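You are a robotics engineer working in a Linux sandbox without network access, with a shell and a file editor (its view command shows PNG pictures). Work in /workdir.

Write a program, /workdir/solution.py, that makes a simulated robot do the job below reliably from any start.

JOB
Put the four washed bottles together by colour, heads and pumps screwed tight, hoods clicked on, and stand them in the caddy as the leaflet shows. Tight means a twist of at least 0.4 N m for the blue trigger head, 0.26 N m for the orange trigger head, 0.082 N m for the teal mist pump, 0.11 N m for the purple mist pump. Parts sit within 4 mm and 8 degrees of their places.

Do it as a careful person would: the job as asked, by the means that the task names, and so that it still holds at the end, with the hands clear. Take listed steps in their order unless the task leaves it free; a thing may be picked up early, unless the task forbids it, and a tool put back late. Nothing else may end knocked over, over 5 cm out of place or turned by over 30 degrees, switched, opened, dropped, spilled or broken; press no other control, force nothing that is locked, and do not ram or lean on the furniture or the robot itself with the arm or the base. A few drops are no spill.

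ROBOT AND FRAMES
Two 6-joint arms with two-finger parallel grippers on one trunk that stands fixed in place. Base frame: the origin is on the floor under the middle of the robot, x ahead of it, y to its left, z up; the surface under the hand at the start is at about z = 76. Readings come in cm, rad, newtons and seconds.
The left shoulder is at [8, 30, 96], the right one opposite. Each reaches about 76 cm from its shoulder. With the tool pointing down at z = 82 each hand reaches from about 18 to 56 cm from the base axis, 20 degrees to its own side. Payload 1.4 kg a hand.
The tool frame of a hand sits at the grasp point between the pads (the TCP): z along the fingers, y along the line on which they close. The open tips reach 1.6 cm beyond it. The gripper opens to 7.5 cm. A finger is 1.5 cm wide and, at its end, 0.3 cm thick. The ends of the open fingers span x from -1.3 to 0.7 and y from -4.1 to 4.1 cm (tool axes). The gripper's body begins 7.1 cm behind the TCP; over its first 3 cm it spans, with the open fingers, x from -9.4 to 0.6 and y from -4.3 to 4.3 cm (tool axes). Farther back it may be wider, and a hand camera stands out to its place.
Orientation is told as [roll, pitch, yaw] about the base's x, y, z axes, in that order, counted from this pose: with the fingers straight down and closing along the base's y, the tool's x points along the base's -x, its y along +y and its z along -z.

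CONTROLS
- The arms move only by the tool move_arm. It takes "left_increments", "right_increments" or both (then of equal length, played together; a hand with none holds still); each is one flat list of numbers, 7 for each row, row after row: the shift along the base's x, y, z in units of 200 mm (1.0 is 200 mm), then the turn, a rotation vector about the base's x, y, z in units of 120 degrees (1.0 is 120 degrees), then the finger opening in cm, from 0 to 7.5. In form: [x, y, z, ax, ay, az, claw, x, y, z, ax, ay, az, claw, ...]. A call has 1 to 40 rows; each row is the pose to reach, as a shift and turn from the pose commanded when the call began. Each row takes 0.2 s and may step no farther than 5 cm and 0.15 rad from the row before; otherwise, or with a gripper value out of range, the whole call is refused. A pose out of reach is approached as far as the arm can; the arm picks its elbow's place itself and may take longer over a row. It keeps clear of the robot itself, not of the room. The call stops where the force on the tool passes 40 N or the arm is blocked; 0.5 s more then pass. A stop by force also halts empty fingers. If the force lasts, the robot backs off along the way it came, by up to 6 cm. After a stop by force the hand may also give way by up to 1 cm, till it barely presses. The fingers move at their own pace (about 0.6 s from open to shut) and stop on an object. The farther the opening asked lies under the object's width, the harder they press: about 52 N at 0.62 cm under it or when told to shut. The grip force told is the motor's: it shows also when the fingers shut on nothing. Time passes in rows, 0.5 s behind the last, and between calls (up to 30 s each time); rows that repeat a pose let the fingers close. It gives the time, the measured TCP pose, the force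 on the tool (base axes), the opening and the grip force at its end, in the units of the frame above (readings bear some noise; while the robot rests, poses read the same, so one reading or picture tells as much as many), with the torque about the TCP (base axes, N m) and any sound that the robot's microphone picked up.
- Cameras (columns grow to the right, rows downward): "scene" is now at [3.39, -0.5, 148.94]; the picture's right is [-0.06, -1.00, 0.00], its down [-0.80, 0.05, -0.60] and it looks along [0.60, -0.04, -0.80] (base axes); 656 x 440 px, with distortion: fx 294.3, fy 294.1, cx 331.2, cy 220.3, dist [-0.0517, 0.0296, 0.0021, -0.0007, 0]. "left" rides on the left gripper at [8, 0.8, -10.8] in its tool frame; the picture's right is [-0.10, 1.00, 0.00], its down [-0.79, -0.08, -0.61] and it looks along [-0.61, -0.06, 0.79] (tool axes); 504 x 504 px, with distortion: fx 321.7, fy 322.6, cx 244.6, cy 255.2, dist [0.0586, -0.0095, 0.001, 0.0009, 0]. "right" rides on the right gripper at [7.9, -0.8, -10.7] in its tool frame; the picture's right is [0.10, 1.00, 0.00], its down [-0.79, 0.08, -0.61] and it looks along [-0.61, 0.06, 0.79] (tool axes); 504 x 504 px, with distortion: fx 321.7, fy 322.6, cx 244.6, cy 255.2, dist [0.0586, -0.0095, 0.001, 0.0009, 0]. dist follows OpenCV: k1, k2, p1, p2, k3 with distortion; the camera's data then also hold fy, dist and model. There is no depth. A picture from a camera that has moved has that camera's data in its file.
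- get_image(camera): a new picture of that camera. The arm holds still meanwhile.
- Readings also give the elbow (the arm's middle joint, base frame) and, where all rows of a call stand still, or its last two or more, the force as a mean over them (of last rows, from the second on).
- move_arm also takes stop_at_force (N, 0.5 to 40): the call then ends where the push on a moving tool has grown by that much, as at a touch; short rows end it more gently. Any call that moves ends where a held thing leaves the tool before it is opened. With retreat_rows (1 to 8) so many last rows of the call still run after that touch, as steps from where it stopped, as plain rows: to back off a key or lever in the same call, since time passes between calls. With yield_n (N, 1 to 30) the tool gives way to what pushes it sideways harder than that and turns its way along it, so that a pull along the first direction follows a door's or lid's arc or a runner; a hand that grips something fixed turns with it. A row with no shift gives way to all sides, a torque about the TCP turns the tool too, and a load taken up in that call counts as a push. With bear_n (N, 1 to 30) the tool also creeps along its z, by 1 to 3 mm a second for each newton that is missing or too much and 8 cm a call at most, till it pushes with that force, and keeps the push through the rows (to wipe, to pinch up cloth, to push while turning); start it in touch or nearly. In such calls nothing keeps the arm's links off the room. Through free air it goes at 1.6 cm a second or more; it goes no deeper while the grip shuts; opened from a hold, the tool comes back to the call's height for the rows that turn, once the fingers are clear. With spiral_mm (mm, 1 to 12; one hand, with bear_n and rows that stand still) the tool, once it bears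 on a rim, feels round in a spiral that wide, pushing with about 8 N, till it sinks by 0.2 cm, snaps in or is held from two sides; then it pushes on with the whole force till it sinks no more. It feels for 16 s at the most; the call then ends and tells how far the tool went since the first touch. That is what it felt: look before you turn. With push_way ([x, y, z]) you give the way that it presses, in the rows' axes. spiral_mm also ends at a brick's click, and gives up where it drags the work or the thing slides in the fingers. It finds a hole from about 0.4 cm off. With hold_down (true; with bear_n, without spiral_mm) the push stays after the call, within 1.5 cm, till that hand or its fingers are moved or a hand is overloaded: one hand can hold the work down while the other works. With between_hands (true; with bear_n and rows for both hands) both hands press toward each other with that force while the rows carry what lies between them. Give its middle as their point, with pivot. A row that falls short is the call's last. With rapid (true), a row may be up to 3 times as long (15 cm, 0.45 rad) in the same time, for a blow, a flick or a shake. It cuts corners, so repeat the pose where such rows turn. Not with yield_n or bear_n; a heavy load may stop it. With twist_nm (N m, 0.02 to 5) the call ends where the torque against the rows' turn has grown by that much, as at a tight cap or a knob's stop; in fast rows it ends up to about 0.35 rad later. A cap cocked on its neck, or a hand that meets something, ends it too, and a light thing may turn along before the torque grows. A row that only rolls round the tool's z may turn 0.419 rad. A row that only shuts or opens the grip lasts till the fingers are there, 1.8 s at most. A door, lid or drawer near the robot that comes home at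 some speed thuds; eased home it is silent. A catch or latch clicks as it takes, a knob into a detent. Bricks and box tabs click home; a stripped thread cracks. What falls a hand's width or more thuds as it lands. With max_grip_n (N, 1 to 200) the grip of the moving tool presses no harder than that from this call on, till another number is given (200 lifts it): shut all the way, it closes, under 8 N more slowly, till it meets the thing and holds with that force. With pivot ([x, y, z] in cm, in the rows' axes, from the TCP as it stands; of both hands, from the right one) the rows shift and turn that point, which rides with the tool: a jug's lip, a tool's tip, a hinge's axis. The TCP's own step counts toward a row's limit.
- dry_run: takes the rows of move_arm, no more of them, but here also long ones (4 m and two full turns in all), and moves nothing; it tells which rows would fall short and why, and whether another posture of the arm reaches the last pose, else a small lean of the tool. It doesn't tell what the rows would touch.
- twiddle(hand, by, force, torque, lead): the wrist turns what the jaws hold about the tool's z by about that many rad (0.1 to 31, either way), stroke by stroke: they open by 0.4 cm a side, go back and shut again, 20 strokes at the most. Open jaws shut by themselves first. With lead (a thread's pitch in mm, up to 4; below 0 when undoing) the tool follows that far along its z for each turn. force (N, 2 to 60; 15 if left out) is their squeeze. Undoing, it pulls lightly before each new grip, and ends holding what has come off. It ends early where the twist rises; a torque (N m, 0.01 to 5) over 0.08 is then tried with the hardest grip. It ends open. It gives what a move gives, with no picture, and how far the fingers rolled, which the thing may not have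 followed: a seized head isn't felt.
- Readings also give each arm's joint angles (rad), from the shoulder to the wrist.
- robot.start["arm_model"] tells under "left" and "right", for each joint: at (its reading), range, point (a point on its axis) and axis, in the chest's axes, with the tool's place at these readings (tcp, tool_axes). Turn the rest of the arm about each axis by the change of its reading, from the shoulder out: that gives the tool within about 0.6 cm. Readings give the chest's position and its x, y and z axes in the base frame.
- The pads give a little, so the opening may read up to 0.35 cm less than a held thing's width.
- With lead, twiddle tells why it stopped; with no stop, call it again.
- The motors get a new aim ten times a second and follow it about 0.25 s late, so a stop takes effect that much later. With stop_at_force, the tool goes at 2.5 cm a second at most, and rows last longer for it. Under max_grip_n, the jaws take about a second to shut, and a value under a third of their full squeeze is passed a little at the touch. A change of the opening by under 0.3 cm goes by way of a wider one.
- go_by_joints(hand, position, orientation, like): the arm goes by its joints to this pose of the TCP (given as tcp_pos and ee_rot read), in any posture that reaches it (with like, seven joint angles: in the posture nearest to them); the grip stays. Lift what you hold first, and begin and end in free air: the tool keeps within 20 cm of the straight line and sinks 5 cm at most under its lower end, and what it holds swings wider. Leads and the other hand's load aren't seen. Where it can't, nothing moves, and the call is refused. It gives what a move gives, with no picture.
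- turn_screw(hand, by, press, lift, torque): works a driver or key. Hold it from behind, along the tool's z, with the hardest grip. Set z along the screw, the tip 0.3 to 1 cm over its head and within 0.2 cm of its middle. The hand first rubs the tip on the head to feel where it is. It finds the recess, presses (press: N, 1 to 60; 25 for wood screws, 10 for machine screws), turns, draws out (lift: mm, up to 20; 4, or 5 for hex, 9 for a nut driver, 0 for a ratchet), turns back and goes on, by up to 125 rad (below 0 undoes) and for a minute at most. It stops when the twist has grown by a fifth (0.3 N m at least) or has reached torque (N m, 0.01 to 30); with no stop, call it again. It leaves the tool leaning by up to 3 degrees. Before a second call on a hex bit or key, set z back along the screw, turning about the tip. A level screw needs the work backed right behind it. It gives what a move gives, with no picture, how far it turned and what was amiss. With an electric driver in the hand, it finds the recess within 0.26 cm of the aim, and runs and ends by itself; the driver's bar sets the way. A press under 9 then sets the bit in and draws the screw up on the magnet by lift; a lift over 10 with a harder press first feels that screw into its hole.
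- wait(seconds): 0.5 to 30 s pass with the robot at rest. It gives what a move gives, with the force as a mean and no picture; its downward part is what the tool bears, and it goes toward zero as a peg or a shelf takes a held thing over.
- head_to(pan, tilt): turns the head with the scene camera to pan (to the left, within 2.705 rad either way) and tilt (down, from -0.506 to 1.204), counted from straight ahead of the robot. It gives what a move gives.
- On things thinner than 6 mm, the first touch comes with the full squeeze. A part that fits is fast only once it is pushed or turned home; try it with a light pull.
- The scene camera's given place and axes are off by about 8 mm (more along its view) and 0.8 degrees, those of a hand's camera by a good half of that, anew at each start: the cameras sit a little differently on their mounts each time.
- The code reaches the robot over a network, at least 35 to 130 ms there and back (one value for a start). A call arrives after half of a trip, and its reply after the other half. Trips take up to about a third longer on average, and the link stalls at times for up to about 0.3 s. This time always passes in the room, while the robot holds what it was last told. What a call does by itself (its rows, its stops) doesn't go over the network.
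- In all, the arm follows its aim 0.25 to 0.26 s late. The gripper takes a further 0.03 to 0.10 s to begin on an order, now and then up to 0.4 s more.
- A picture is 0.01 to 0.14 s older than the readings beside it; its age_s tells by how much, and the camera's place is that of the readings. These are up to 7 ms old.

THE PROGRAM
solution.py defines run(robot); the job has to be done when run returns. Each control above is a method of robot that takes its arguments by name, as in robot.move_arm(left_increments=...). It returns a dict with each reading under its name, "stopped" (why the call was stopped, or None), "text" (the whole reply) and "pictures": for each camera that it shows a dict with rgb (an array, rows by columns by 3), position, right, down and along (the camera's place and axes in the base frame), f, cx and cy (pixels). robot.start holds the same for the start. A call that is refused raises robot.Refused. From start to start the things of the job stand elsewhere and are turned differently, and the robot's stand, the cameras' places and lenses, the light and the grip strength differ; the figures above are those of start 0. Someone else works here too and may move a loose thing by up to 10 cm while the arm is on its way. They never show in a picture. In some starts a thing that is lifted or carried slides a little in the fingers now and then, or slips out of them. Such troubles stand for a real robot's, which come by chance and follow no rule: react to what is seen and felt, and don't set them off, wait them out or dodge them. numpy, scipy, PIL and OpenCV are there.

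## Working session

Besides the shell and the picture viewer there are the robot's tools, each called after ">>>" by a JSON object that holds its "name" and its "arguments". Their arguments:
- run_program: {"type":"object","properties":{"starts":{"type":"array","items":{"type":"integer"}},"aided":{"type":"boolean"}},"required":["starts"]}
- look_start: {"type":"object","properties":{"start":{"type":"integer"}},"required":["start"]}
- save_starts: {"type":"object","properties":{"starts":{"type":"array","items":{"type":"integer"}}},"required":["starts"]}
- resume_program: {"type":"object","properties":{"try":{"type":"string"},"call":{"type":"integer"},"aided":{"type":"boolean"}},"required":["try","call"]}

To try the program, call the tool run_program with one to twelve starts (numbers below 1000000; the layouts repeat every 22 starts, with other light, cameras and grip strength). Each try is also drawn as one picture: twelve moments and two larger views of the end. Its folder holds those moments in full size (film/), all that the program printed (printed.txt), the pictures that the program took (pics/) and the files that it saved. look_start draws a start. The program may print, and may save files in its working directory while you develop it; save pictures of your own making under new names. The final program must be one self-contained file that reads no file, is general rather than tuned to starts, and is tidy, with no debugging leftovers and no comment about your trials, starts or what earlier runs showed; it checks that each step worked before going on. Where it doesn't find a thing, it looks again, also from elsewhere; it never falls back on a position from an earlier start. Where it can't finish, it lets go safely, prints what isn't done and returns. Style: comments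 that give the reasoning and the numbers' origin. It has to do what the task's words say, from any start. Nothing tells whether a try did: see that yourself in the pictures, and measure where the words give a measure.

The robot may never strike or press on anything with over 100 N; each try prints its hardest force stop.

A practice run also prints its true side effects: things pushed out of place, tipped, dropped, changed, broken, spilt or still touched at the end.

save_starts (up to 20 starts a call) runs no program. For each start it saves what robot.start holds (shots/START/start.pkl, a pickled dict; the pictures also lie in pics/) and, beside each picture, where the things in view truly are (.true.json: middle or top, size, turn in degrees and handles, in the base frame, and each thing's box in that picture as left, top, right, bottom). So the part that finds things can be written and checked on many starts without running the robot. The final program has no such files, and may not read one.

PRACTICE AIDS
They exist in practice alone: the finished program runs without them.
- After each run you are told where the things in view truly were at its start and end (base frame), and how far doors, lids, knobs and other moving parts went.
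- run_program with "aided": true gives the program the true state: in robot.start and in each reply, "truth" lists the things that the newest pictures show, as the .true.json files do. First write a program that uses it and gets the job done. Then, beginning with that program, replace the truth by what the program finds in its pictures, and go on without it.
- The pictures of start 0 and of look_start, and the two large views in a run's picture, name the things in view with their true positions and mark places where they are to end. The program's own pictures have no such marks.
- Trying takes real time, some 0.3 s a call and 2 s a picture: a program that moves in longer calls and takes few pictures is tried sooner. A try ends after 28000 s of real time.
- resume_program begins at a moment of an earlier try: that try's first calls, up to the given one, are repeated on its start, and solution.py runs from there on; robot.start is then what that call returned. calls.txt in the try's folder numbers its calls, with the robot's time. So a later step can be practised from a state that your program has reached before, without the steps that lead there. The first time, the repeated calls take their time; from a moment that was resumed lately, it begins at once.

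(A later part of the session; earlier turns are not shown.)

```bash
cd /workdir; cat src/c_models.py
```

```text
# ---------------------------------------------------------------------------------------------
# The robot's own shape, in the tool frame, as measured in pictures of it.
# ---------------------------------------------------------------------------------------------

def finger(side):
    """One finger with its inner face at y = 0. A section is z, then the spans in x and y."""
    sections = [box(xs, np.multiply(ys, side), [z]) for z, xs, ys in (
        (1.40, (-0.60, 0.68), (-0.03, 0.22)), (-1.42, (-2.94, 0.80), (0.05, 0.63)),
        (-5.07, (-5.96, 0.82), (0.16, 2.13)), (-5.9, (-7.4, 0.82), (0.2, 2.4)), (-8.5, (-9.5, 0.82), (0.2, 2.4)))]
    shape = Shape([Solid(np.vstack(sections[0:2]), 'dark'), Solid(np.vstack(sections[1:3]), 'dark'),
                   Solid(np.vstack(sections[2:]))])
    shape.sharp[:] = False  # black on black: only the silhouette shows
    return shape


FINGERS = {side: finger(side) for side in (1, -1)}
PALM = Shape([Solid(box((-9.4, 0.9), (-4.4, 4.4), (-9.3, -6.3))),
              Solid(lathe([(3.0, -20), (3.0, -9)], WRIST[:2], 12))])
MOUNT = {hand: pose([7.96, 0.79 * s, -10.73]) @ spin(2, 0.0997 * s) @ spin(1, -0.6575) @ spin(2, np.pi / 2)
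         for hand, s in SIDE.items()}
CAMERA_BODY = {hand: Shape([Solid(carry(MOUNT[hand], box((-1.4, 1.4), (-1.4, 1.4), (-1.7, 0.6)))),
                            Solid(box((-2, 7.5), (-1.2, 1.2), (-11.7, -10.3)))]) for hand in SIDE}


def fingers(T, opening):
    return [(shape, T @ pose([0, side * opening / 2, 0])) for side, shape in FINGERS.items()]


# ---------------------------------------------------------------------------------------------
# The furniture of the job, in the kit frame: the origin lies on the floor under the caddy's
# middle. Mat, racks, leaflet and tray keep their places round the caddy. Sizes are measured
# from pictures, to about half a millimetre.
# ---------------------------------------------------------------------------------------------

BENCH_TOP, MAT_TOP, CADDY_FLOOR, CADDY_TOP = 76.0, 76.6, 77.4, 80.2
MAT_X, MAT_Y = (-17, 13), (-38, 38)
BENCH_X, BENCH_Y = (-20.5, 51), (-78, 62)
# The leaflet's order from left to right, with each hole's y and radius.
HOLES = {'blue': (10.2, 2.9), 'teal': (2.8, 2.0), 'purple': (-2.8, 1.7), 'orange': (-10.2, 2.65)}


def rack(xs, ys, top):
    legs = [Solid(box(xs, (y - 0.2, y + 0.2), (MAT_TOP, top - 0.4)), 'leg') for y in (ys[0] + 0.45, ys[1] - 0.45)]
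    return Shape([Solid(plate(xs, ys, (top - 0.4, top), 0.4), 'grey')] + legs)


CADDY = Shape([Solid(plate((-4.12, 4.12), (-14, 14), (CADDY_TOP - 0.05, CADDY_TOP), 0.8), 'white'),
               Solid(box((-4.0, 4.0), (-13.7, 13.7), (MAT_TOP, CADDY_TOP - 0.05)))],
              [ring(radius, CADDY_TOP, (0, y), 32) for y, radius in HOLES.values()])
PUMP_RACK = rack((-6.2, -1.8), (-30, -17), 84.4)
HEAD_RACK = rack((4.3, 8.7), (-36, -16), 86.6)
MAT = Shape([Solid(box(MAT_X, MAT_Y, (MAT_TOP - 0.05, MAT_TOP)), 'mat')])
LEAFLET = Shape([Solid(slab([(14.3, 76.7), (29.3, 102.7), (29.35, 102.65), (14.35, 76.65)], 21.1) - [0, 15, 0], 'white'),
                 Solid(slab([(14.5, 76), (29.3, 102), (33.7, 76)], 20.8) - [0, 15, 0])])
TRAY_POSE = pose([21.7, -54.3, 0]) @ spin(2, 3 * DEG)
TRAY_RIM = Shape([Solid(plate((-12.15, 12.15), (-16.7, 16.7), (77.92, 77.97), 2.3), 'tray')])
TRAY = Shape([Solid(box(xs, ys, (BENCH_TOP, top))) for xs, ys, top in (
    ((-12.1, -11.2), (-16.5, 16.5), 78), ((11.2, 12.1), (-16.5, 16.5), 78), ((-12, 12), (-16.7, -15.7), 78),
    ((-12, 12), (15.7, 16.7), 78), ((-12, 12), (-16.5, 16.5), 76.3))])
BENCH = Shape([Solid(box(BENCH_X, BENCH_Y, (BENCH_TOP - 0.05, BENCH_TOP)), 'bench')])
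HOME = np.eye(4)
FURNITURE = [(shape, HOME) for shape in (CADDY, PUMP_RACK, HEAD_RACK, LEAFLET)]
LANDMARKS = FURNITURE + [(MAT, HOME), (BENCH, HOME), (TRAY_RIM, TRAY_POSE)]
# Sponge, basin, funnel, soap, beaker and brush as generous drums, then the wall and the side table.
CLUTTER = [(Shape([Solid(lathe([(radius, BENCH_TOP), (radius, BENCH_TOP + height)], (x, y), 10))]), HOME)
           for x, y, radius, height in ((20.5, 53, 6.3, 3.5), (43, 47, 14, 11), (36, 11, 4.5, 10),
                                        (46, 21.5, 4.5, 17), (47, -56, 4.5, 11), (46, -69, 6, 5))]
CLUTTER += [(Shape([Solid(box(*spans))]), HOME) for spans in (((51, 70), (-99, 99), (70, 170)),
                                                              ((-20, 20), (62, 99), (70, 88)))]
FIXTURES = FURNITURE + CLUTTER + [(TRAY, TRAY_POSE)]


def ground(points, border=0.0):
    """Height of the mat or the bench under points."""
    x, y = points[..., 0], points[..., 1]
    on_mat = (x > MAT_X[0] - border) & (x < MAT_X[1] + border) & (abs(y) < MAT_Y[1] + border)
    return np.where(on_mat, MAT_TOP, BENCH_TOP)


# ---------------------------------------------------------------------------------------------
# The parts. Each has its z along its axis, from a bottle's bottom or the lower rim of a collar
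# or hood; a trigger head's nozzle points along its x.
# ---------------------------------------------------------------------------------------------

# Profile as (radius, z), then the neck's radius and the height of its lip.
BODIES = {
    'blue': ([(2.3, 0), (2.82, 0.5), (2.82, 4.9), (2.73, 6.5), (2.19, 8.3), (1.43, 10.3)], 1.21, 11.75),
    'orange': ([(2.03, 0), (2.56, 0.5), (2.56, 4.9), (2.46, 6.5), (2.08, 8.3), (1.39, 10.25)], 1.21, 11.75),
    'teal': ([(1.53, 0), (1.91, 0.4), (1.91, 6.1), (1.76, 6.6), (1.3, 7.1), (0.8, 7.5)], 0.74, 8.85),
    'purple': ([(1.23, 0), (1.62, 0.4), (1.62, 6.05), (1.56, 6.6), (1.23, 7.1), (0.8, 7.5)], 0.74, 8.85)}
CLOSURE = {'teal': 'pump', 'purple': 'pump', 'blue': 'head', 'orange': 'head'}
TUBE = {'pump': 6.8, 'head': 9.1}
SEAT = {'pump': 7.72, 'head': 10.25}  # a tight collar's lower rim above the bottle's bottom
LOOSE = {'pump': 8.1, 'head': 10.9}  # the same before the thread takes
HOOD_SEAT = SEAT['pump'] + 1.42


def pieces(kind, colour):
    """A part's solids as (points, paint), and its handles as (what, lowest z, highest z, width)."""
    if kind == 'body':
        profile, neck, lip = BODIES[colour]
        return ([(lathe(profile), colour), (lathe([(neck, profile[-1][1]), (neck, lip)]), colour)],
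                [('body', 0.6, 6.3, 2 * profile[1][0]), ('neck', profile[-1][1] + 0.1, lip, 2 * neck)])
    if kind == 'hood':
        return [(lathe([(1.09, 0), (1.09, 2.33)]), colour)], [('hood', 0, 2.33, 2.18)]
    if kind == 'pump':
        return ([(lathe([(1.17, 0), (1.17, 1.32), (1.05, 1.44)]), colour),
                 (lathe([(0.9, 1.44), (0.9, 1.76), (0.57, 1.93)]), 'white'),
                 (lathe([(0.57, 1.93), (0.57, 3.2)], sides=12), 'white'),
                 (lathe([(0.15, -TUBE[kind]), (0.15, 0)], sides=8), 'tube')],
                [('collar', 0, 1.35, 2.34)])
    shroud = [(-3.26, 3.75), (-3.23, 4.21), (-1.21, 5.16), (3.55, 5.16), (3.55, 4.12), (0.5, 3.56), (-1.5, 3.5)]
    knee = [(2.99, 2.1), (2.45, 2.0)]
    return ([(lathe([(1.66, 0), (1.66, 1.57), (1.51, 1.72)]), colour),
             (lathe([(1.06, 1.72), (0.95, 3.12)], sides=14), 'white'), (slab(shroud, 0.88), 'white'),
             (box((3.55, 4.5), (-0.61, 0.61), (4.22, 5.14)), colour),
             (slab([(2.21, 3.8), (3.1, 3.8)] + knee, 0.5), colour),
             (slab(knee + [(3.06, 0.99), (4.05, 0.23), (4.27, 0.45)], 0.5), colour),
             (lathe([(0.2, -TUBE[kind]), (0.2, 0)], sides=8), 'tube')],
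            [('collar', 0, 1.6, 3.32), ('shroud', 3.6, 5.16, 1.76), ('tube', -TUBE[kind], -0.5, 0.4)])


@lru_cache(None)
def model(colour, kinds):
    """The shape of one part, or of a bottle with further parts on it, with its handles."""
    solids, handles, marks = [], [], []
    for k, kind in enumerate(kinds):
        z = SEAT.get(kind, HOOD_SEAT) if k else 0
        own, grips = pieces(kind, colour)
        hidden = (('tube',) if k else ()) + (('white',) if 'hood' in kinds else ())
        solids += [Solid(points + z * UP, paint) for points, paint in own if paint not in hidden]
        handles += [(what, low + z, high + z, width) for what, low, high, width in grips
                    if len(kinds) == 1 or what in ('body', 'collar', 'shroud')]
    if kinds == ('body',):
        marks = [ring(BODIES[colour][1] - 0.06, BODIES[colour][2])]
    shape = Shape(solids, marks)
    shape.handles = handles
    return shape
```

```bash
cd /workdir; cat src/f_cell.py
```

```text
# ---------------------------------------------------------------------------------------------
# The robot and what is known of the things round it
# ---------------------------------------------------------------------------------------------

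FULL_OPEN = 7.5
PARKED = np.array([-0.9, -0.2, 1.7, 1.0, 1.57, 0.0])  # raised and swung aside, off the scene camera's view
# The plate that carries the arms, with the margin that the robot keeps from it, both shoulders
# and the camera mast, in the base frame.
TRUNK = Shape([Solid(box((-12, 17.4), (-45, 45), (70, 86.2)))]
              + [Solid(lathe([(radius, 70), (radius, top)], centre, 10))
                 for centre, radius, top in (((6, 30), 7, 101), ((6, -30), 7, 101), ((-3, 0), 7, 160))])
# The finger racks fill the foot of a hand camera's picture from side to side.
FINGER_RACKS = Shape([Solid(box((-9, 1), (-12, 12), (-9, -6.3)))])


class Thing:
    """A loose part. A bottle's kinds grow as further parts go on it."""

    def __init__(self, colour, kind):
        self.colour, self.kinds = colour, (kind,)
        self.pose = None
        self.cover = spread(0.5, 5)  # covariance of the pose, as a step about the thing's middle
        self.inspected = self.tight = self.stowed = False

    def __str__(self):
        return f"{self.colour} {'bottle' if len(self.kinds) > 1 else self.kinds[0]}"

    @property
    def shape(self):
        return model(self.colour, self.kinds)

    @property
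    def middle(self):
        return at(self.pose, self.shape.centre)

    @property
    def standing(self):
        return self.pose[2, 2] > 0.99

    @property
    def round(self):
        return 'head' not in self.kinds


class Arm(Calibration):
    def __init__(self, hand, base):
        super().__init__(hand, base)
        self.claw = FULL_OPEN  # the opening last asked for
        self.held = self.grip = None  # the thing in the fingers and its pose in the tool frame

    def read(self, reply):
        def value(name):
            return np.array(reply[f'{self.hand}_{name}'], float)
        self.reading = pose(value('tcp_pos'), Rotation.from_euler('xyz', value('ee_rot')).as_matrix()) @ TOOL_DOWN
        self.q = np.delete(value('joint angles'), 2)
        self.opening = float(value('opening'))
        self.force, self.torque = value('ft_force'), value('torque')
        self.moved_to(self.q)
        self.locate()

    def locate(self):
        self.pose = self.tool(self.q)
        if self.held:
            self.held.pose = self.pose @ self.grip

    def shapes(self, q=None, opening=None):
        """The arm as an obstacle."""
        joints, T = self.body(self.q if q is None else q)
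        motor = joints[3] + np.outer([3.5, 9], self.motor_way(joints))
        links = [(joints[0], joints[1], 4.5), (joints[1], joints[2], 4), (joints[2], joints[3], 3.8), (*motor, 3.8)]
        found = [(rod(round(norm(b - a)), radius), pose(a, swing(UP, unit(b - a)))) for a, b, radius in links]
        return found + fingers(T, self.opening if opening is None else opening) + [(PALM, T), (CAMERA_BODY[self.hand], T)]

    def motor_way(self, joints):
        """The side bend's motor stands off the wrist point along that joint's axis."""
        across = unit(np.cross(joints[..., 1, :] - joints[..., 0, :], joints[..., 2, :] - joints[..., 1, :]))
        return np.cross(unit(joints[..., 3, :] - joints[..., 2, :]), across)


@lru_cache(None)
def rod(length, radius):
    return Shape([Solid(lathe([(radius, -1), (radius, length + 1)], sides=8))])


class Cell:
    """Moves the arms, takes pictures, and keeps the poses of arms and things in the kit frame."""

    def __init__(self, robot):
        self.robot = robot
        self.things = [Thing(colour, kind) for colour, closure in CLOSURE.items()
                       for kind in ('body', closure, 'hood')[:3 if closure == 'pump' else 2]]
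        self.mats = dict.fromkeys(('scene', *SIDE), np.float32([0.16, -0.29, 4.3]))  # each camera's last view of the mat
        self.wary = False  # something is lost, and may stand anywhere
        self.arms = {hand: Arm(hand, HOME) for hand in SIDE}
        self.read(robot.start)

    def read(self, reply):
        self.reply = reply
        for arm in self.arms.values():
            arm.read(reply)
        return reply

    def note(self, *what):  # DEV
        pass  # DEV

    def other(self, arm):
        return self.arms[OTHER[arm.hand]]

    def free_arms(self):
        return [arm for arm in self.arms.values() if not arm.held]

    def holder(self, thing):
        return next((arm for arm in self.arms.values() if arm.held is thing), None)

    def part(self, colour, kind):
        """That part, or None once it is on its bottle."""
        return next((t for t in self.things if (t.colour, t.kinds[0]) == (colour, kind)), None)

    @property
    def base(self):
        return self.arms['left'].base

    def loose(self, *without):
        return [(t.shape, t.pose) for t in self.things if t.pose is not None and t not in without]

    def play(self, arm, postures, **options):
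        """Runs through postures, one a row. Returns why the robot stopped, or None."""
        poses = forward(arm.hand, postures)
        while len(poses):
            # A call ends before half a turn, where its rotation vectors would flip.
            turns = rotvec(poses[:40, :3, :3] @ arm.reading[:3, :3].T)
            count = int(np.argmax(np.r_[norm(turns, axis=1) > 2.9, True]))
            rows = np.c_[(poses[:count, :3, 3] - arm.reading[:3, 3]) / 20, turns[:count] / (120 * DEG),
                         np.full(count, arm.claw)]
            self.read(self.robot.move_arm(**{f'{arm.hand}_increments': rows.ravel().tolist()}, **options))
            if self.reply['stopped'] or 'out of reach' in self.reply['text']:
                return self.reply['stopped'] or 'out of reach'
            poses = poses[count:]

    def follow(self, arm, path, speed=1.0, **options):
        """Follows a dense path of postures. At speed 1 a row goes 3.5 cm or 0.12 rad, well inside
        the rows' limits; the first and last rows are shorter, so as not to fling what is held."""
        path = np.vstack([arm.q, path])
        T = forward(arm.hand, path)
        turns = norm(rotvec(T[1:, :3, :3] @ np.swapaxes(T[:-1, :3, :3], 1, 2)), axis=1)
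        effort = np.max([norm(np.diff(T[:, :3, 3], axis=0), axis=1) / 3.5, turns / 0.12,
                         abs(np.diff(path, axis=0)).max(1) / 0.16], 0)
        effort = np.r_[0, np.cumsum(effort + 1e-9)] / speed
        steps = np.r_[0.5, np.ones(max(0, int(np.ceil(effort[-1])) - 1)), 0.5]
        stops = np.cumsum(steps) / steps.sum() * effort[-1]
        return self.play(arm, np.transpose([np.interp(stops, effort, joint) for joint in path.T]), **options)

    def line(self, arm, T, speed=0.35, **options):
        """Moves the tool straight to T."""
        path = arm.posture(blend(arm.pose, T, np.linspace(0, 1, 25)[1:]))
        if leeway(path).min() < min(0, leeway(arm.q)) - 0.02:
            raise Failed(f'the {arm.hand} arm cannot go straight there')
        return self.follow(arm, path, speed, **options)

    def settle(self, arm, T, tolerance=0.1):
        """The soft joints stop short; rows count from the last command, so asking for the rest
        helps. A joint that breaks loose tends to overshoot, hence not all of the rest."""
        for part in (0.9, 0.7, 0.7):
            error = step_between(arm.pose, T, T[:3, 3])
            if norm(error[:3]) < tolerance and norm(error[3:]) < 0.7 * DEG:
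                break
            self.line(arm, blend(arm.pose, T, [part])[0])

    def jaws(self, arm, opening, force=200):
        arm.claw = float(np.clip(opening, 0, FULL_OPEN))
        self.read(self.robot.move_arm(**{f'{arm.hand}_increments': [0] * 6 + [arm.claw]}, max_grip_n=force))

    def picture(self, camera):
        return self.robot.get_image(camera=camera)['pictures'][camera]

    def hand_view(self, arm):
        """A picture from a hand. The furniture in it tells where that hand truly is."""
        view = View(self.picture(arm.hand), arm.pose @ arm.mount)
        tool = inv(arm.mount)
        view.robot = [(s, T, 0.12) for s, T in fingers(tool, arm.opening) + [(PALM, tool), (FINGER_RACKS, tool)]]
        blockers = [(s, T, 0.2) for s, T in self.loose() + self.other(arm).shapes()]
        pivot = arm.pose[:3, 3]
        doubt = 1.5 * arm.doubt(arm.q, pivot)
        tries = 4 if np.trace(doubt[:3, :3]) > 0.3 else 1
        fit = max((Fit([view], LANDMARKS, pivot, doubt, blockers) for _ in range(tries)), key=lambda f: f.support)
        if fit.support > 0.6 and fit.count > 50:
            arm.learn(arm.q, inv(fit.move) @ arm.pose, fit.weight / 2, pivot)
            arm.locate()
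        view.pose = arm.pose @ arm.mount
        self.dress(view, [self.other(arm)])
        self.mats[arm.hand] = view.find_mat([(s, T, 0.3) for s, T in FURNITURE + self.loose()], self.mats[arm.hand])
        return view

    def dress(self, view, arms):
        """Notes which parts of the robot stand in a view's way."""
        view.robot += [(s, inv(view.pose) @ T, 0.3) for arm in arms for s, T in arm.shapes()]

    def scene_view(self):
        picture = self.picture('scene')
        view = View(picture, self.base @ camera_pose(picture))
        self.dress(view, self.arms.values())
        blockers = [(s, T, 0.2) for s, T in self.loose()]
        fit = max((Fit([view], LANDMARKS, view.pose[:3, 3], spread(0.8, 0.8), blockers) for _ in range(2)),
                  key=lambda f: f.support)
        if fit.support > 0.6:
            view.pose = inv(fit.move) @ view.pose
        self.mats['scene'] = view.find_mat([(s, T, 0.3) for s, T in FURNITURE + self.loose()], self.mats['scene'])
        return view

    def find_kit(self):
        """Finds the caddy and its surroundings anywhere in front of the robot, and so the robot's
        place in the kit frame. The bench is level, which leaves x, y and the turn."""
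        picture = self.picture('scene')
        view = View(picture, camera_pose(picture))
        self.dress(view, self.arms.values())
        best = None
        for x, y in itertools.product((42, 49, 56), (-19, -12, -5, 2, 9)):
            kit = pose([x, y, 0])
            for cover in (spread([3, 3, 0.6], [0.6, 0.6, 2]), spread(0.6, 0.6)):
                fit = Fit([view], [(s, kit @ T) for s, T in LANDMARKS], at(kit, 78 * UP), cover)
                kit = fit.move @ kit
            if best is None or fit.support > best[0]:
                best = fit.support, kit
        if best[0] < 0.7:
            return False
        camera = inv(best[1]) @ view.pose
        turn = spin(2, rotvec(best[1][:3, :3].T)[2])
        base = shifted(turn, (camera[:3, 3] - at(turn, view.pose[:3, 3])) * [1, 1, 0])
        self.arms = {hand: Arm(hand, base) for hand in SIDE}
        self.read(self.reply)
        return True

    def find_fingers(self, arm):
        """A hand camera sits up to a centimetre from its nominal place; the open fingers show how."""
        view = View(self.picture(arm.hand), MOUNT[arm.hand])
        roots = [(Shape([Solid(box((-9.4, 1.5), (-9, 9), (-9, -5)))]), HOME, 0)]
        fit = max((Fit([view], fingers(HOME, arm.opening), view.pose[:3, 3], spread(0.45, 0.4), roots, 3)
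                   for _ in range(4)), key=lambda f: f.support)
        arm.mount = inv(fit.move) @ view.pose
        return fit.support > 0.85
```

```bash
cd /workdir; cat src/g_plan.py
```

```text
# ---------------------------------------------------------------------------------------------
# Room for an arm, and ways through it
# ---------------------------------------------------------------------------------------------

@lru_cache(None)
def probes(hand):
    """Points over a hand, the way each moves as the fingers open, and the margin each keeps.
    They lie closest at the fingertips; the margin grows with their spacing."""
    groups = [(PALM.skin(1.5), 0), (CAMERA_BODY[hand].skin(1.2), 0)]
    for side, shape in FINGERS.items():
        groups += [(solid.skin(spacing), side) for solid, spacing in zip(shape.solids, (0.4, 0.8, 1.2))]
    points = np.vstack([p for p, _ in groups])
    sides = np.concatenate([np.full(len(p), side) for p, side in groups])
    return points, np.outer(sides, [0, 0.5, 0]), np.clip(-0.07 * (points[:, 2] + 1), 0, 0.7)


def hand_points(hand, T, opening):
    points, slide, margin = probes(hand)
    return carry(T, points + np.multiply.outer(opening, slide)), margin


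def gaps(points, obstacles, reach, floor=True):
    flat = points.reshape(-1, 3)
    found = np.minimum(flat[:, 2] - ground(flat, 0.2), reach) if floor else np.full(len(flat), float(reach))
    low, high = flat.min(0) - reach, flat.max(0) + reach
    for shape, T in obstacles:
        corners = carry(T, shape.corners)
        if (corners.max(0) > low).all() and (corners.min(0) < high).all():
            found = np.minimum(found, shape.gap(T, flat, reach))
    return found.reshape(points.shape[:-1])


def clearance(arm, q, opening, obstacles, load=None):
    """The least distance, up to 2 cm, of the arm from obstacles and bench in each of the postures q.
    load is a held shape with its pose in the tool frame."""
    joints, T = arm.body(q)
    points, margin = hand_points(arm.hand, T, opening)
    least = np.minimum((gaps(points, obstacles, 2.7) - margin).min(-1), off_trunk(arm, q, opening))
    # Balls stand for the wrist, the motor beside it and the forearm.
    wrist, bend, elbow = joints[:, 3], joints[:, 2], joints[:, 1]
    balls = [wrist + k * arm.motor_way(joints) for k in (0, 4, 6.5)] + [(wrist + bend) / 2 + 4 * arm.motor_way(joints)]
    balls += [bend + k * (elbow - bend) for k in (0, 0.2, 0.4, 0.6)]
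    least = np.minimum(least, gaps(np.stack(balls, 1), obstacles, 6.3).min(-1) - 4.3)
    if load:
        least = np.minimum(least, gaps(carry(T @ load[1], load[0].skin(0.7)), obstacles, 2).min(-1))
    return np.minimum(least, 2)


def extremes(T, opening):
    """The outermost corners of fingers and camera: enough for quick tests of many tool poses."""
    corners = np.array([[-0.6, 0.2, 1.4], [0.7, 0.2, 1.4], [-9.5, 2.4, -6], [0.8, 2.4, -6]])
    corners = corners + np.multiply.outer(opening, [[0, 0.5, 0]])
    camera = [[x, y, z] for x, z in ((10.1, -11.2), (8.7, -9.3), (7.9, -12.9)) for y in (-2, 2)]
    camera = np.broadcast_to(camera, corners.shape[:-2] + (6, 3))
    return carry(T, np.concatenate([corners, corners * [1, -1, 1], camera], -2))


def above_bench(T, opening):
    points = extremes(T, opening)
    return (points[..., 2] - ground(points)).min(-1)


def off_trunk(arm, q, opening):
    """The robot keeps off itself by its own readings, so this test does without the calibration."""
    return gaps(extremes(forward(arm.hand, q), opening), [(TRUNK, HOME)], 2, False).min(-1)


def densely(waypoints):
    """A path through postures in steps of about a centimetre at the hand."""
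    return np.vstack([np.linspace(a, b, int(norm((b - a) * [45, 45, 35, 25, 18, 10])) + 2)
                      for a, b in zip(waypoints, waypoints[1:])])


def find_path(arm, start, goal, opening, obstacles, load=None):
    """A clear way between two postures: straight if it can be, else lifted by as little as will
    do, else by way of a random posture. Near its ends it may be as tight as they are."""
    def clear(waypoints):
        path = densely(waypoints)
        count = np.arange(len(path))
        need = np.minimum(1.2, np.minimum(ends[0] + 0.08 * count, ends[1] + 0.08 * count[::-1]) - 0.15)
        for part in (count[3::6], count):
            if len(part) and (clearance(arm, path[part], opening, obstacles, load) < need[part]).any():
                return None
        return path

    def raised(q, height):
        for back in np.linspace(0, 1, 6):  # the higher it goes, the less far the arm reaches
            T = arm.tool(q)
            inward = unit((arm.body(q)[0][0] - T[:3, 3]) * [1, 1, 0])
            lifted = arm.posture(shifted(T, height * (UP + back * inward)))
            if leeway(lifted) > 0.05:
                return lifted
        return q + [0, -0.02 * height, 0, 0, 0, 0]

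    def choices():
        yield [start, goal]
        for height in (3, 6, 10, 15):
            first, last, middle = (raised(q, height) for q in (start, goal, (start + goal) / 2))
            yield from ([start, middle, goal], [start, first, goal], [start, last, goal],
                        [start, first, last, goal], [start, first, raised((first + last) / 2, 5), last, goal])
        for k in range(150):
            first, last = raised(start, RNG.uniform(0, 14)), raised(goal, RNG.uniform(0, 14))
            middle = first + RNG.uniform(0.2, 0.8) * (last - first) + RNG.normal(0, 0.15 + k / 400, 6)
            if leeway(middle) > 0.05:
                yield [start, first, middle, last, goal] if k % 3 else [start, middle, goal]

    ends = clearance(arm, np.array([start, goal]), opening, obstacles, load)
    return next((path for path in map(clear, choices()) if path is not None), None)


# As high as a finished bottle or a head in the rack stands.
UNKNOWN = Shape([Solid(box(BENCH_X, BENCH_Y, (BENCH_TOP, 92.5)))])


def surroundings(cell, arm, *without):
    return FIXTURES + cell.loose(arm.held, *without) + cell.other(arm).shapes() + [(UNKNOWN, HOME)] * cell.wary


def travel(cell, arm, goal, speed=1.0):
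    load = (arm.held.shape, arm.grip) if arm.held else None
    path = find_path(arm, arm.q, goal, arm.opening, surroundings(cell, arm), load)
    if path is None:
        raise Failed(f'no clear way for the {arm.hand} arm')
    stopped = cell.follow(arm, path, speed * (0.7 if load else 1))
    if stopped:
        raise Failed(f'the {arm.hand} arm stopped on its way: {stopped}')


def park(cell, *arms):
    for arm in arms:
        if abs(arm.q - PARKED).max() > 0.1:
            travel(cell, arm, PARKED)


# ---------------------------------------------------------------------------------------------
# Choosing a grasp that works both where a thing is and where it is to go
# ---------------------------------------------------------------------------------------------

BACK = 4.5  # the straight part of an approach or retreat
HANDLE_COST = {'neck': 1.0, 'tube': 2.0}


class Grasps:
    """Random grasps round a shape's axis: tool (the tool's pose in the shape's frame), the width
    between the pads, the opening to come in with, and a merit. lean is the range of the angle
    between the fingers and the way down the axis."""

    def __init__(self, shape, count, handles=None, lean=(-np.pi, np.pi)):
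        usable = [h for h in shape.handles if handles is None or h[0] in handles]
        chosen = RNG.integers(len(usable), size=count)
        what, low, high, self.width = (np.array(column)[chosen] for column in zip(*usable))
        turn = np.where(what == 'shroud', np.pi * RNG.integers(2, size=count), RNG.uniform(0, 2 * np.pi, count))
        z, lean = RNG.uniform(low, high), RNG.uniform(*lean, count)
        contact = np.c_[RNG.uniform(-0.7, 0.1, count) * abs(np.sin(lean)), np.zeros(count), RNG.uniform(-1.2, 0.9, count)]
        self.tool = pose(np.outer(z, UP)) @ spin(2, turn) @ spin(1, lean) @ TOOL_DOWN @ pose(-contact)
        self.opening = np.minimum(self.width + RNG.choice([0.6, 0.9, 1.4, 2.2], count), FULL_OPEN)
        # A round handle touches a pad along a line. The longer that is, the less the thing can
        # swivel; the deeper inside the pad, the less a small error matters.
        line = z[:, None] + np.linspace(-2, 2, 21)
        x, _, ahead = np.moveaxis(carry(inv(self.tool), line[..., None] * UP), -1, 0)
        depth = np.min([1.4 - ahead, 0.7 - x, 0.77 * (x + 0.6) + 0.64 * (1.4 - ahead), x + 1.9, ahead + 2.6], 0)
        depth[(line < low[:, None]) | (line > high[:, None])] = 0
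        length, depth = 0.2 * (depth > 0.1).sum(1), depth.max(1)
        self.merit = (0.6 * np.minimum(length, 2.2) + 2.5 * np.minimum(depth, 0.7)
                      - np.array([HANDLE_COST.get(w, 0) for w in what]))
        self.what = what
        self.keep((length > 0.7) & (depth > 0.35))

    def keep(self, which):
        for name, column in vars(self).items():
            setattr(self, name, column[which])

    def fits(self, hand, shape, i):
        """How far the open fingers stay from the rest of the thing on their way in; below zero
        if they would hit it, or shut on anything but the handle."""
        def least(T, opening):
            points, margin = hand_points(hand, T, opening)
            return (gaps(points, [(shape, HOME)], 1.5, False) - margin / 2).min(-1)
        found = np.min([least(backed(self.tool[i], back), self.opening[i]) for back in (0, 1.2, 2.8)], 0)
        return np.where(least(self.tool[i], self.width[i] + 0.2) < -0.03, -1, found)


def backed(T, by):
    return T @ pose([0, 0, -by])


def ways_out(cell, thing):
    """Lists of shifts that take a thing from where it rests into the open, the simplest first."""
    if thing.kinds[0] in TUBE and thing.pose[2, 2] > 0.98 and thing.pose[2, 3] > 83:
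        return [[(TUBE[thing.kinds[0]] + 0.9) * UP]]  # it hangs by its tube in a rack or a neck
    if thing.kinds[0] == 'body' and CADDY.gap(HOME, thing.pose[None, :3, 3] + UP)[0] < 0:
        return [[5 * UP]]
    obstacles = FIXTURES + cell.loose(thing)
    skin = carry(thing.pose, thing.shape.skin(0.4))
    allowed = np.minimum(gaps(skin, obstacles, 1) - 0.08, 0.2)

    def free(shifts):
        corners = [np.zeros(3)] + shifts + [shifts[-1] + 10 * UP]
        steps = np.vstack([np.linspace(a, b, int(norm(b - a) / 0.5) + 2)[1:] for a, b in zip(corners, corners[1:])])
        return all((gaps(skin + part[:, None], obstacles, 1) >= allowed).all() for part in (steps[::5], steps))
    found = [[3 * UP]] if free([3 * UP]) else []
    for distance in (1.5, 3, 5, 8, 11) if not found else ():
        for a in np.arange(16) * np.pi / 8:
            aside = distance * np.array([np.cos(a), np.sin(a), 0])
            for rise in (0.3, 1.2):
                shifts = [rise * UP, aside + rise * UP, aside + 3 * UP]
                if free(shifts):
                    found.append(shifts)
                    break
        if len(found) > 3:
            break
    return found[:8]


def reachable(arm, T, opening, shifts):
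    """Leeway of the arm at tool poses T, backed off from them and at each shift; -1 if too low."""
    found = np.where(above_bench(T, opening) > 0.2, leeway(arm.posture(T)), -1)
    for other in [lambda A: backed(A, BACK)] + [lambda A, by=by: shifted(A, by) for by in shifts]:
        i = np.flatnonzero(found > 0.03)
        found[i] = np.minimum(found[i], leeway(arm.posture(other(T[i]))))
    return found


def room(arm, T, opening, width, shifts, obstacles):
    """Clearance of the open hand coming in to T, and of the shut one along the shifts."""
    found = np.full(len(T), 2.0)
    corners = [np.zeros(3)] + shifts
    stages = [(backed(T, back), opening) for back in (0, 1.5, 3, BACK)]
    stages += [(shifted(T, by), width) for a, b in zip(corners, corners[1:])
               for by in np.linspace(a, b, int(norm(b - a) / 1.6) + 2)[1:]]
    for poses, jaws in stages:
        i = np.flatnonzero(found > 0.1)
        if len(i):
            found[i] = np.minimum(found[i], clearance(arm, arm.posture(poses[i]), jaws[i], obstacles))
    return found


def comfort(leeways, gap):
    return 5 * np.minimum(leeways, 0.3) + 4 * np.minimum(gap, 0.4) + 0.7 * np.minimum(gap, 1)


class Pick:
    """One way to take a thing, and perhaps to put it somewhere."""

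    def __init__(self, arm, grasps, i, shifts, merit):
        self.arm, self.shifts, self.merit, self.goal = arm, shifts, merit, None
        self.tool, self.width, self.opening, self.what = grasps.tool[i], grasps.width[i], grasps.opening[i], grasps.what[i]


def find_picks(arm, shape, T, ways, obstacles, grasps, wanted=60, extra=None):
    """The best grasps that can take a shape from pose T. extra is a merit for each grasp."""
    tools, picks = T @ grasps.tool, []
    merits = grasps.merit + (0 if extra is None else extra(tools))
    for shifts in ways:
        leeways = np.full(len(tools), -1.0)
        leeways[merits > -9] = reachable(arm, tools[merits > -9], grasps.opening[merits > -9], shifts)
        order = np.argsort(-(merits + comfort(leeways, above_bench(tools, grasps.opening)) + RNG.uniform(0, 1, len(tools))))
        order, before = order[leeways[order] > 0.06][:2400], len(picks)
        for i in np.array_split(order, len(order) // 120 + 1) if len(order) else ():
            gap = clearance(arm, arm.posture(tools[i]), grasps.opening[i], obstacles)
            i = i[gap > 0.1]
            if len(i):
                gap = grasps.fits(arm.hand, shape, i)
                i, gap = i[gap > 0.15], gap[gap > 0.15]
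            if len(i):
                gap = np.minimum(gap, room(arm, tools[i], grasps.opening[i], grasps.width[i], shifts, obstacles))
                picks += [Pick(arm, grasps, k, shifts, merits[k] + comfort(leeways[k], g)) for k, g in zip(i, gap) if g > 0.12]
            if len(picks) - before >= wanted:
                break
        if len(picks) >= wanted:
            break
    return sorted(picks, key=lambda p: -p.merit)


class Goal:
    """Poses at any of which a thing may be set down from drop cm above, a merit for each, and the
    range of the grasp's lean that the work there allows."""

    def __init__(self, poses, drop, merits=0.0, lean=(-np.pi, np.pi)):
        self.poses, self.drop, self.lean = poses.reshape(-1, 4, 4), drop, lean
        self.merits = np.zeros(len(self.poses)) + merits


def turned(T, count=24):
    """The poses T, each turned about its own z in even steps."""
    return (T.reshape(-1, 1, 4, 4) @ spin(2, np.arange(count) * 2 * np.pi / count)).reshape(-1, 4, 4)


def find_places(arm, tools, openings, widths, goal, obstacles, least=1.0):
    """For each grasp, the best pose of the goal that it can set the thing at, and that one's merit.
    least scales the margins that are asked for."""
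    T = (goal.poses[None] @ tools[:, None]).reshape(-1, 4, 4)
    grasp, place = np.divmod(np.arange(len(T)), len(goal.poses))
    shifts = [goal.drop * UP]
    leeways = reachable(arm, T, openings[grasp], shifts)
    order = np.argsort(-(comfort(leeways, 0) + goal.merits[place] + RNG.uniform(0, 1, len(T))))
    order = order[leeways[order] > 0.06 * least][:2400]
    best, merits = np.zeros(len(tools), int), np.full(len(tools), -np.inf)
    for k, i in enumerate(np.array_split(order, len(order) // 120 + 1) if len(order) else ()):
        if k > 5 and merits.max() > -np.inf:
            break
        gap = room(arm, T[i], openings[grasp[i]], widths[grasp[i]], shifts, obstacles)
        for j, g in zip(i, gap):
            merit = comfort(leeways[j], g) + goal.merits[place[j]]
            if g > 0.22 * least and merit > merits[grasp[j]]:
                best[grasp[j]], merits[grasp[j]] = place[j], merit
    return best, merits


def serving(arm, grasps, poses, shifts):
    """For each of some poses of a thing and each grasp, the arm's leeway there."""
    T = (poses[:, None] @ grasps.tool).reshape(-1, 4, 4)
    return reachable(arm, T, np.tile(grasps.opening, len(poses)), shifts).reshape(len(poses), -1)


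def keep_serving(arm, grasps, goal, obstacles):
    """Grasps that reach none of a sample of the goal's poses are not worth a closer look."""
    some = goal.poses[RNG.permutation(len(goal.poses))[:24]]
    grasps.keep(np.arange(min(len(grasps.tool), 90000 // len(some))))
    there = serving(arm, grasps, some, [goal.drop * UP]).max(0, initial=-1)
    grasps.merit += 3 * np.minimum(there, 0.3)
    grasps.keep(there > 0.06)
    if len(goal.poses) == 1 and len(grasps.tool):
        grasps.keep(clearance(arm, arm.posture(some[0] @ grasps.tool), grasps.opening, obstacles) > 0.15)


def find_transfer(cell, thing, goal):
    """The best Pick, with its goal pose, that takes a thing to the goal in one grasp, or None."""
    ways, obstacles, found = ways_out(cell, thing), FIXTURES + cell.loose(thing), []
    for arm in cell.free_arms() if len(goal.poses) else ():
        grasps = Grasps(thing.shape, 40000, lean=goal.lean)
        grasps.keep(reachable(arm, thing.pose @ grasps.tool, grasps.opening, []) > 0.06)
        if len(grasps.tool):
            keep_serving(arm, grasps, goal, obstacles)
        picks = find_picks(arm, thing.shape, thing.pose, ways, obstacles, grasps) if len(grasps.tool) else []
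        if picks:
            places, merits = find_places(arm, *(np.array([getattr(p, name) for p in picks])
                                                for name in ('tool', 'opening', 'width')), goal, obstacles)
            for pick, place, merit in zip(picks, places, merits):
                pick.goal, pick.merit = goal.poses[place], pick.merit + merit
            found += [p for p in picks if p.merit > -np.inf]
    return max(found, key=lambda p: p.merit, default=None)


def find_place(cell, arm, goal):
    """The best pose of the goal for what an arm holds, or None."""
    if len(goal.poses) and angle(-arm.grip[:3, 2], UP) < goal.lean[1] + 0.25:
        place, merit = find_places(arm, inv(arm.grip)[None], np.array([arm.wide]), np.array([arm.width]), goal,
                                   FIXTURES + cell.loose(arm.held), least=0.5)
        return goal.poses[place[0]] if merit[0] > -np.inf else None


def on_mat(cell, thing, count, attitudes):
    """Random poses on the mat, each with one of some attitudes (tilt and roll in degrees), and
    how far each stays from everything else."""
    tilt, roll = np.transpose(np.array(attitudes)[RNG.integers(len(attitudes), size=count)]) * DEG
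    T = laid(thing.shape, np.c_[RNG.uniform(*zip(MAT_X, MAT_Y, (-np.pi, np.pi)), (count, 3)), tilt, roll, np.zeros(count)])
    # What lies may roll a little, so it stays farther from the mat's edge.
    corners, border = carry(T, thing.shape.corners[::3]), np.where(tilt > 0.1, 2.5, 0.5)
    T = T[ground(corners, -border[:, None]).min(1) == MAT_TOP]
    points = carry(T, thing.shape.skin(1.5))
    gap = np.minimum(gaps(points, FIXTURES + cell.loose(thing), 5, False), gaps(points, [(TRUNK, cell.base)], 5, False))
    # Under a rack there is room, but no way in from above.
    gap = np.minimum(gap, gaps(points * [1, 1, 0] + 84.2 * UP, [(PUMP_RACK, HOME), (HEAD_RACK, pose(-2.2 * UP))], 5, False)).min(1)
    return T[gap > 1.5], gap[gap > 1.5]


# How each kind rests by itself on the mat, as tilt and roll.
ATTITUDES = {'body': [(0, 0), (90, 0)], 'hood': [(0, 0), (90, 0)],
             'pump': [(99, 0)], 'head': [(102, -90), (102, 90)]}


def stopovers(cell, thing, goal=None):
    """Places to set a thing down on its way, the better the more easily a new grasp takes it on
    to the goal. Standing is always better than lying, since it cannot roll."""
    T, gap = on_mat(cell, thing, 1500, ATTITUDES[thing.kinds[0]])
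    T, merits = T[:250], 0.4 * gap[:250] + 3 * T[:250, 2, 2] * (thing.kinds[0] not in TUBE)
    onward = np.zeros(len(T))
    for arm in cell.arms.values() if goal and len(T) else ():
        grasps = Grasps(thing.shape, 12000, lean=goal.lean)
        keep_serving(arm, grasps, goal, FIXTURES + cell.loose(thing))
        grasps.keep(np.argsort(-grasps.merit - RNG.uniform(0, 2, len(grasps.tool)))[:500])
        if len(grasps.tool):
            grasps.keep(grasps.fits(arm.hand, thing.shape, slice(None)) > 0.2)
        if len(grasps.tool):
            ease = serving(arm, grasps, T, [3 * UP])
            onward = np.maximum(onward, np.minimum((ease > 0.06).sum(1), 1) + np.minimum((ease > 0.2).mean(1), 0.1) * 10)
    return Goal(T, 3, merits + 4 * onward)


TOP_GRASP = {'pump': LOOSE['pump'] + 0.7, 'head': LOOSE['head'] + 4.4}  # the TCP above a bottle's bottom
MAT_STROKE = 3.4  # most of the wrist's roll


def unrolled(arm, T, grip):
    """Poses of a thing held with that grip, turned about its axis till the wrist's roll is in mid-range."""
    for _ in range(2):
        T = T @ spin(2, -SIDE[arm.hand] * arm.posture(T @ inv(grip))[..., 5])
    return T


def stations(cell, bottle):
    """The best places to stand a bottle at for work from straight above, by either hand through
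    a whole stroke. Where it stands now counts among them if it is good enough."""
    T, gap = on_mat(cell, bottle, 900, [(0, 0)])
    obstacles = FIXTURES + cell.loose(bottle)
    stays = bottle.standing and abs(bottle.pose[2, 3] - ground(bottle.middle)) < 0.3 and not cell.holder(bottle)
    if stays:
        T, gap = np.r_[[bottle.pose], T], np.r_[gaps(carry(bottle.pose, bottle.shape.skin(1.5)), obstacles, 5, False).min(), gap]
    grip = inv(pose(TOP_GRASP[CLOSURE[bottle.colour]] * UP) @ TOOL_DOWN)
    merits = np.full(len(T), -np.inf)
    for arm in cell.arms.values():
        tools = unrolled(arm, T, grip)[:, None] @ spin(2, np.linspace(-1, 1, 5) * MAT_STROKE / 2) @ inv(grip)
        ease = np.minimum(leeway(arm.posture(tools)), leeway(arm.posture(backed(tools, BACK + 1.5)))).min(1)
        i = np.flatnonzero(ease > 0.1)[:120]
        if len(i):
            free = clearance(arm, arm.posture(tools[i].reshape(-1, 4, 4)), 4.5, obstacles).reshape(len(i), -1).min(1)
            merit = 10 * np.minimum(ease[i], 0.25) + free + 0.3 * gap[i] - 0.03 * abs(T[i, 1, 3] + 3)
            merits[i] = np.maximum(merits[i], np.where(free > 0.8, merit, -np.inf))
    stays = stays and merits[0] > max(merits.max() - 1.2, 0)
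    best = np.flatnonzero(merits > max(merits.max() - 1, 0))[:16]
    return stays, T[best], merits[best]
```

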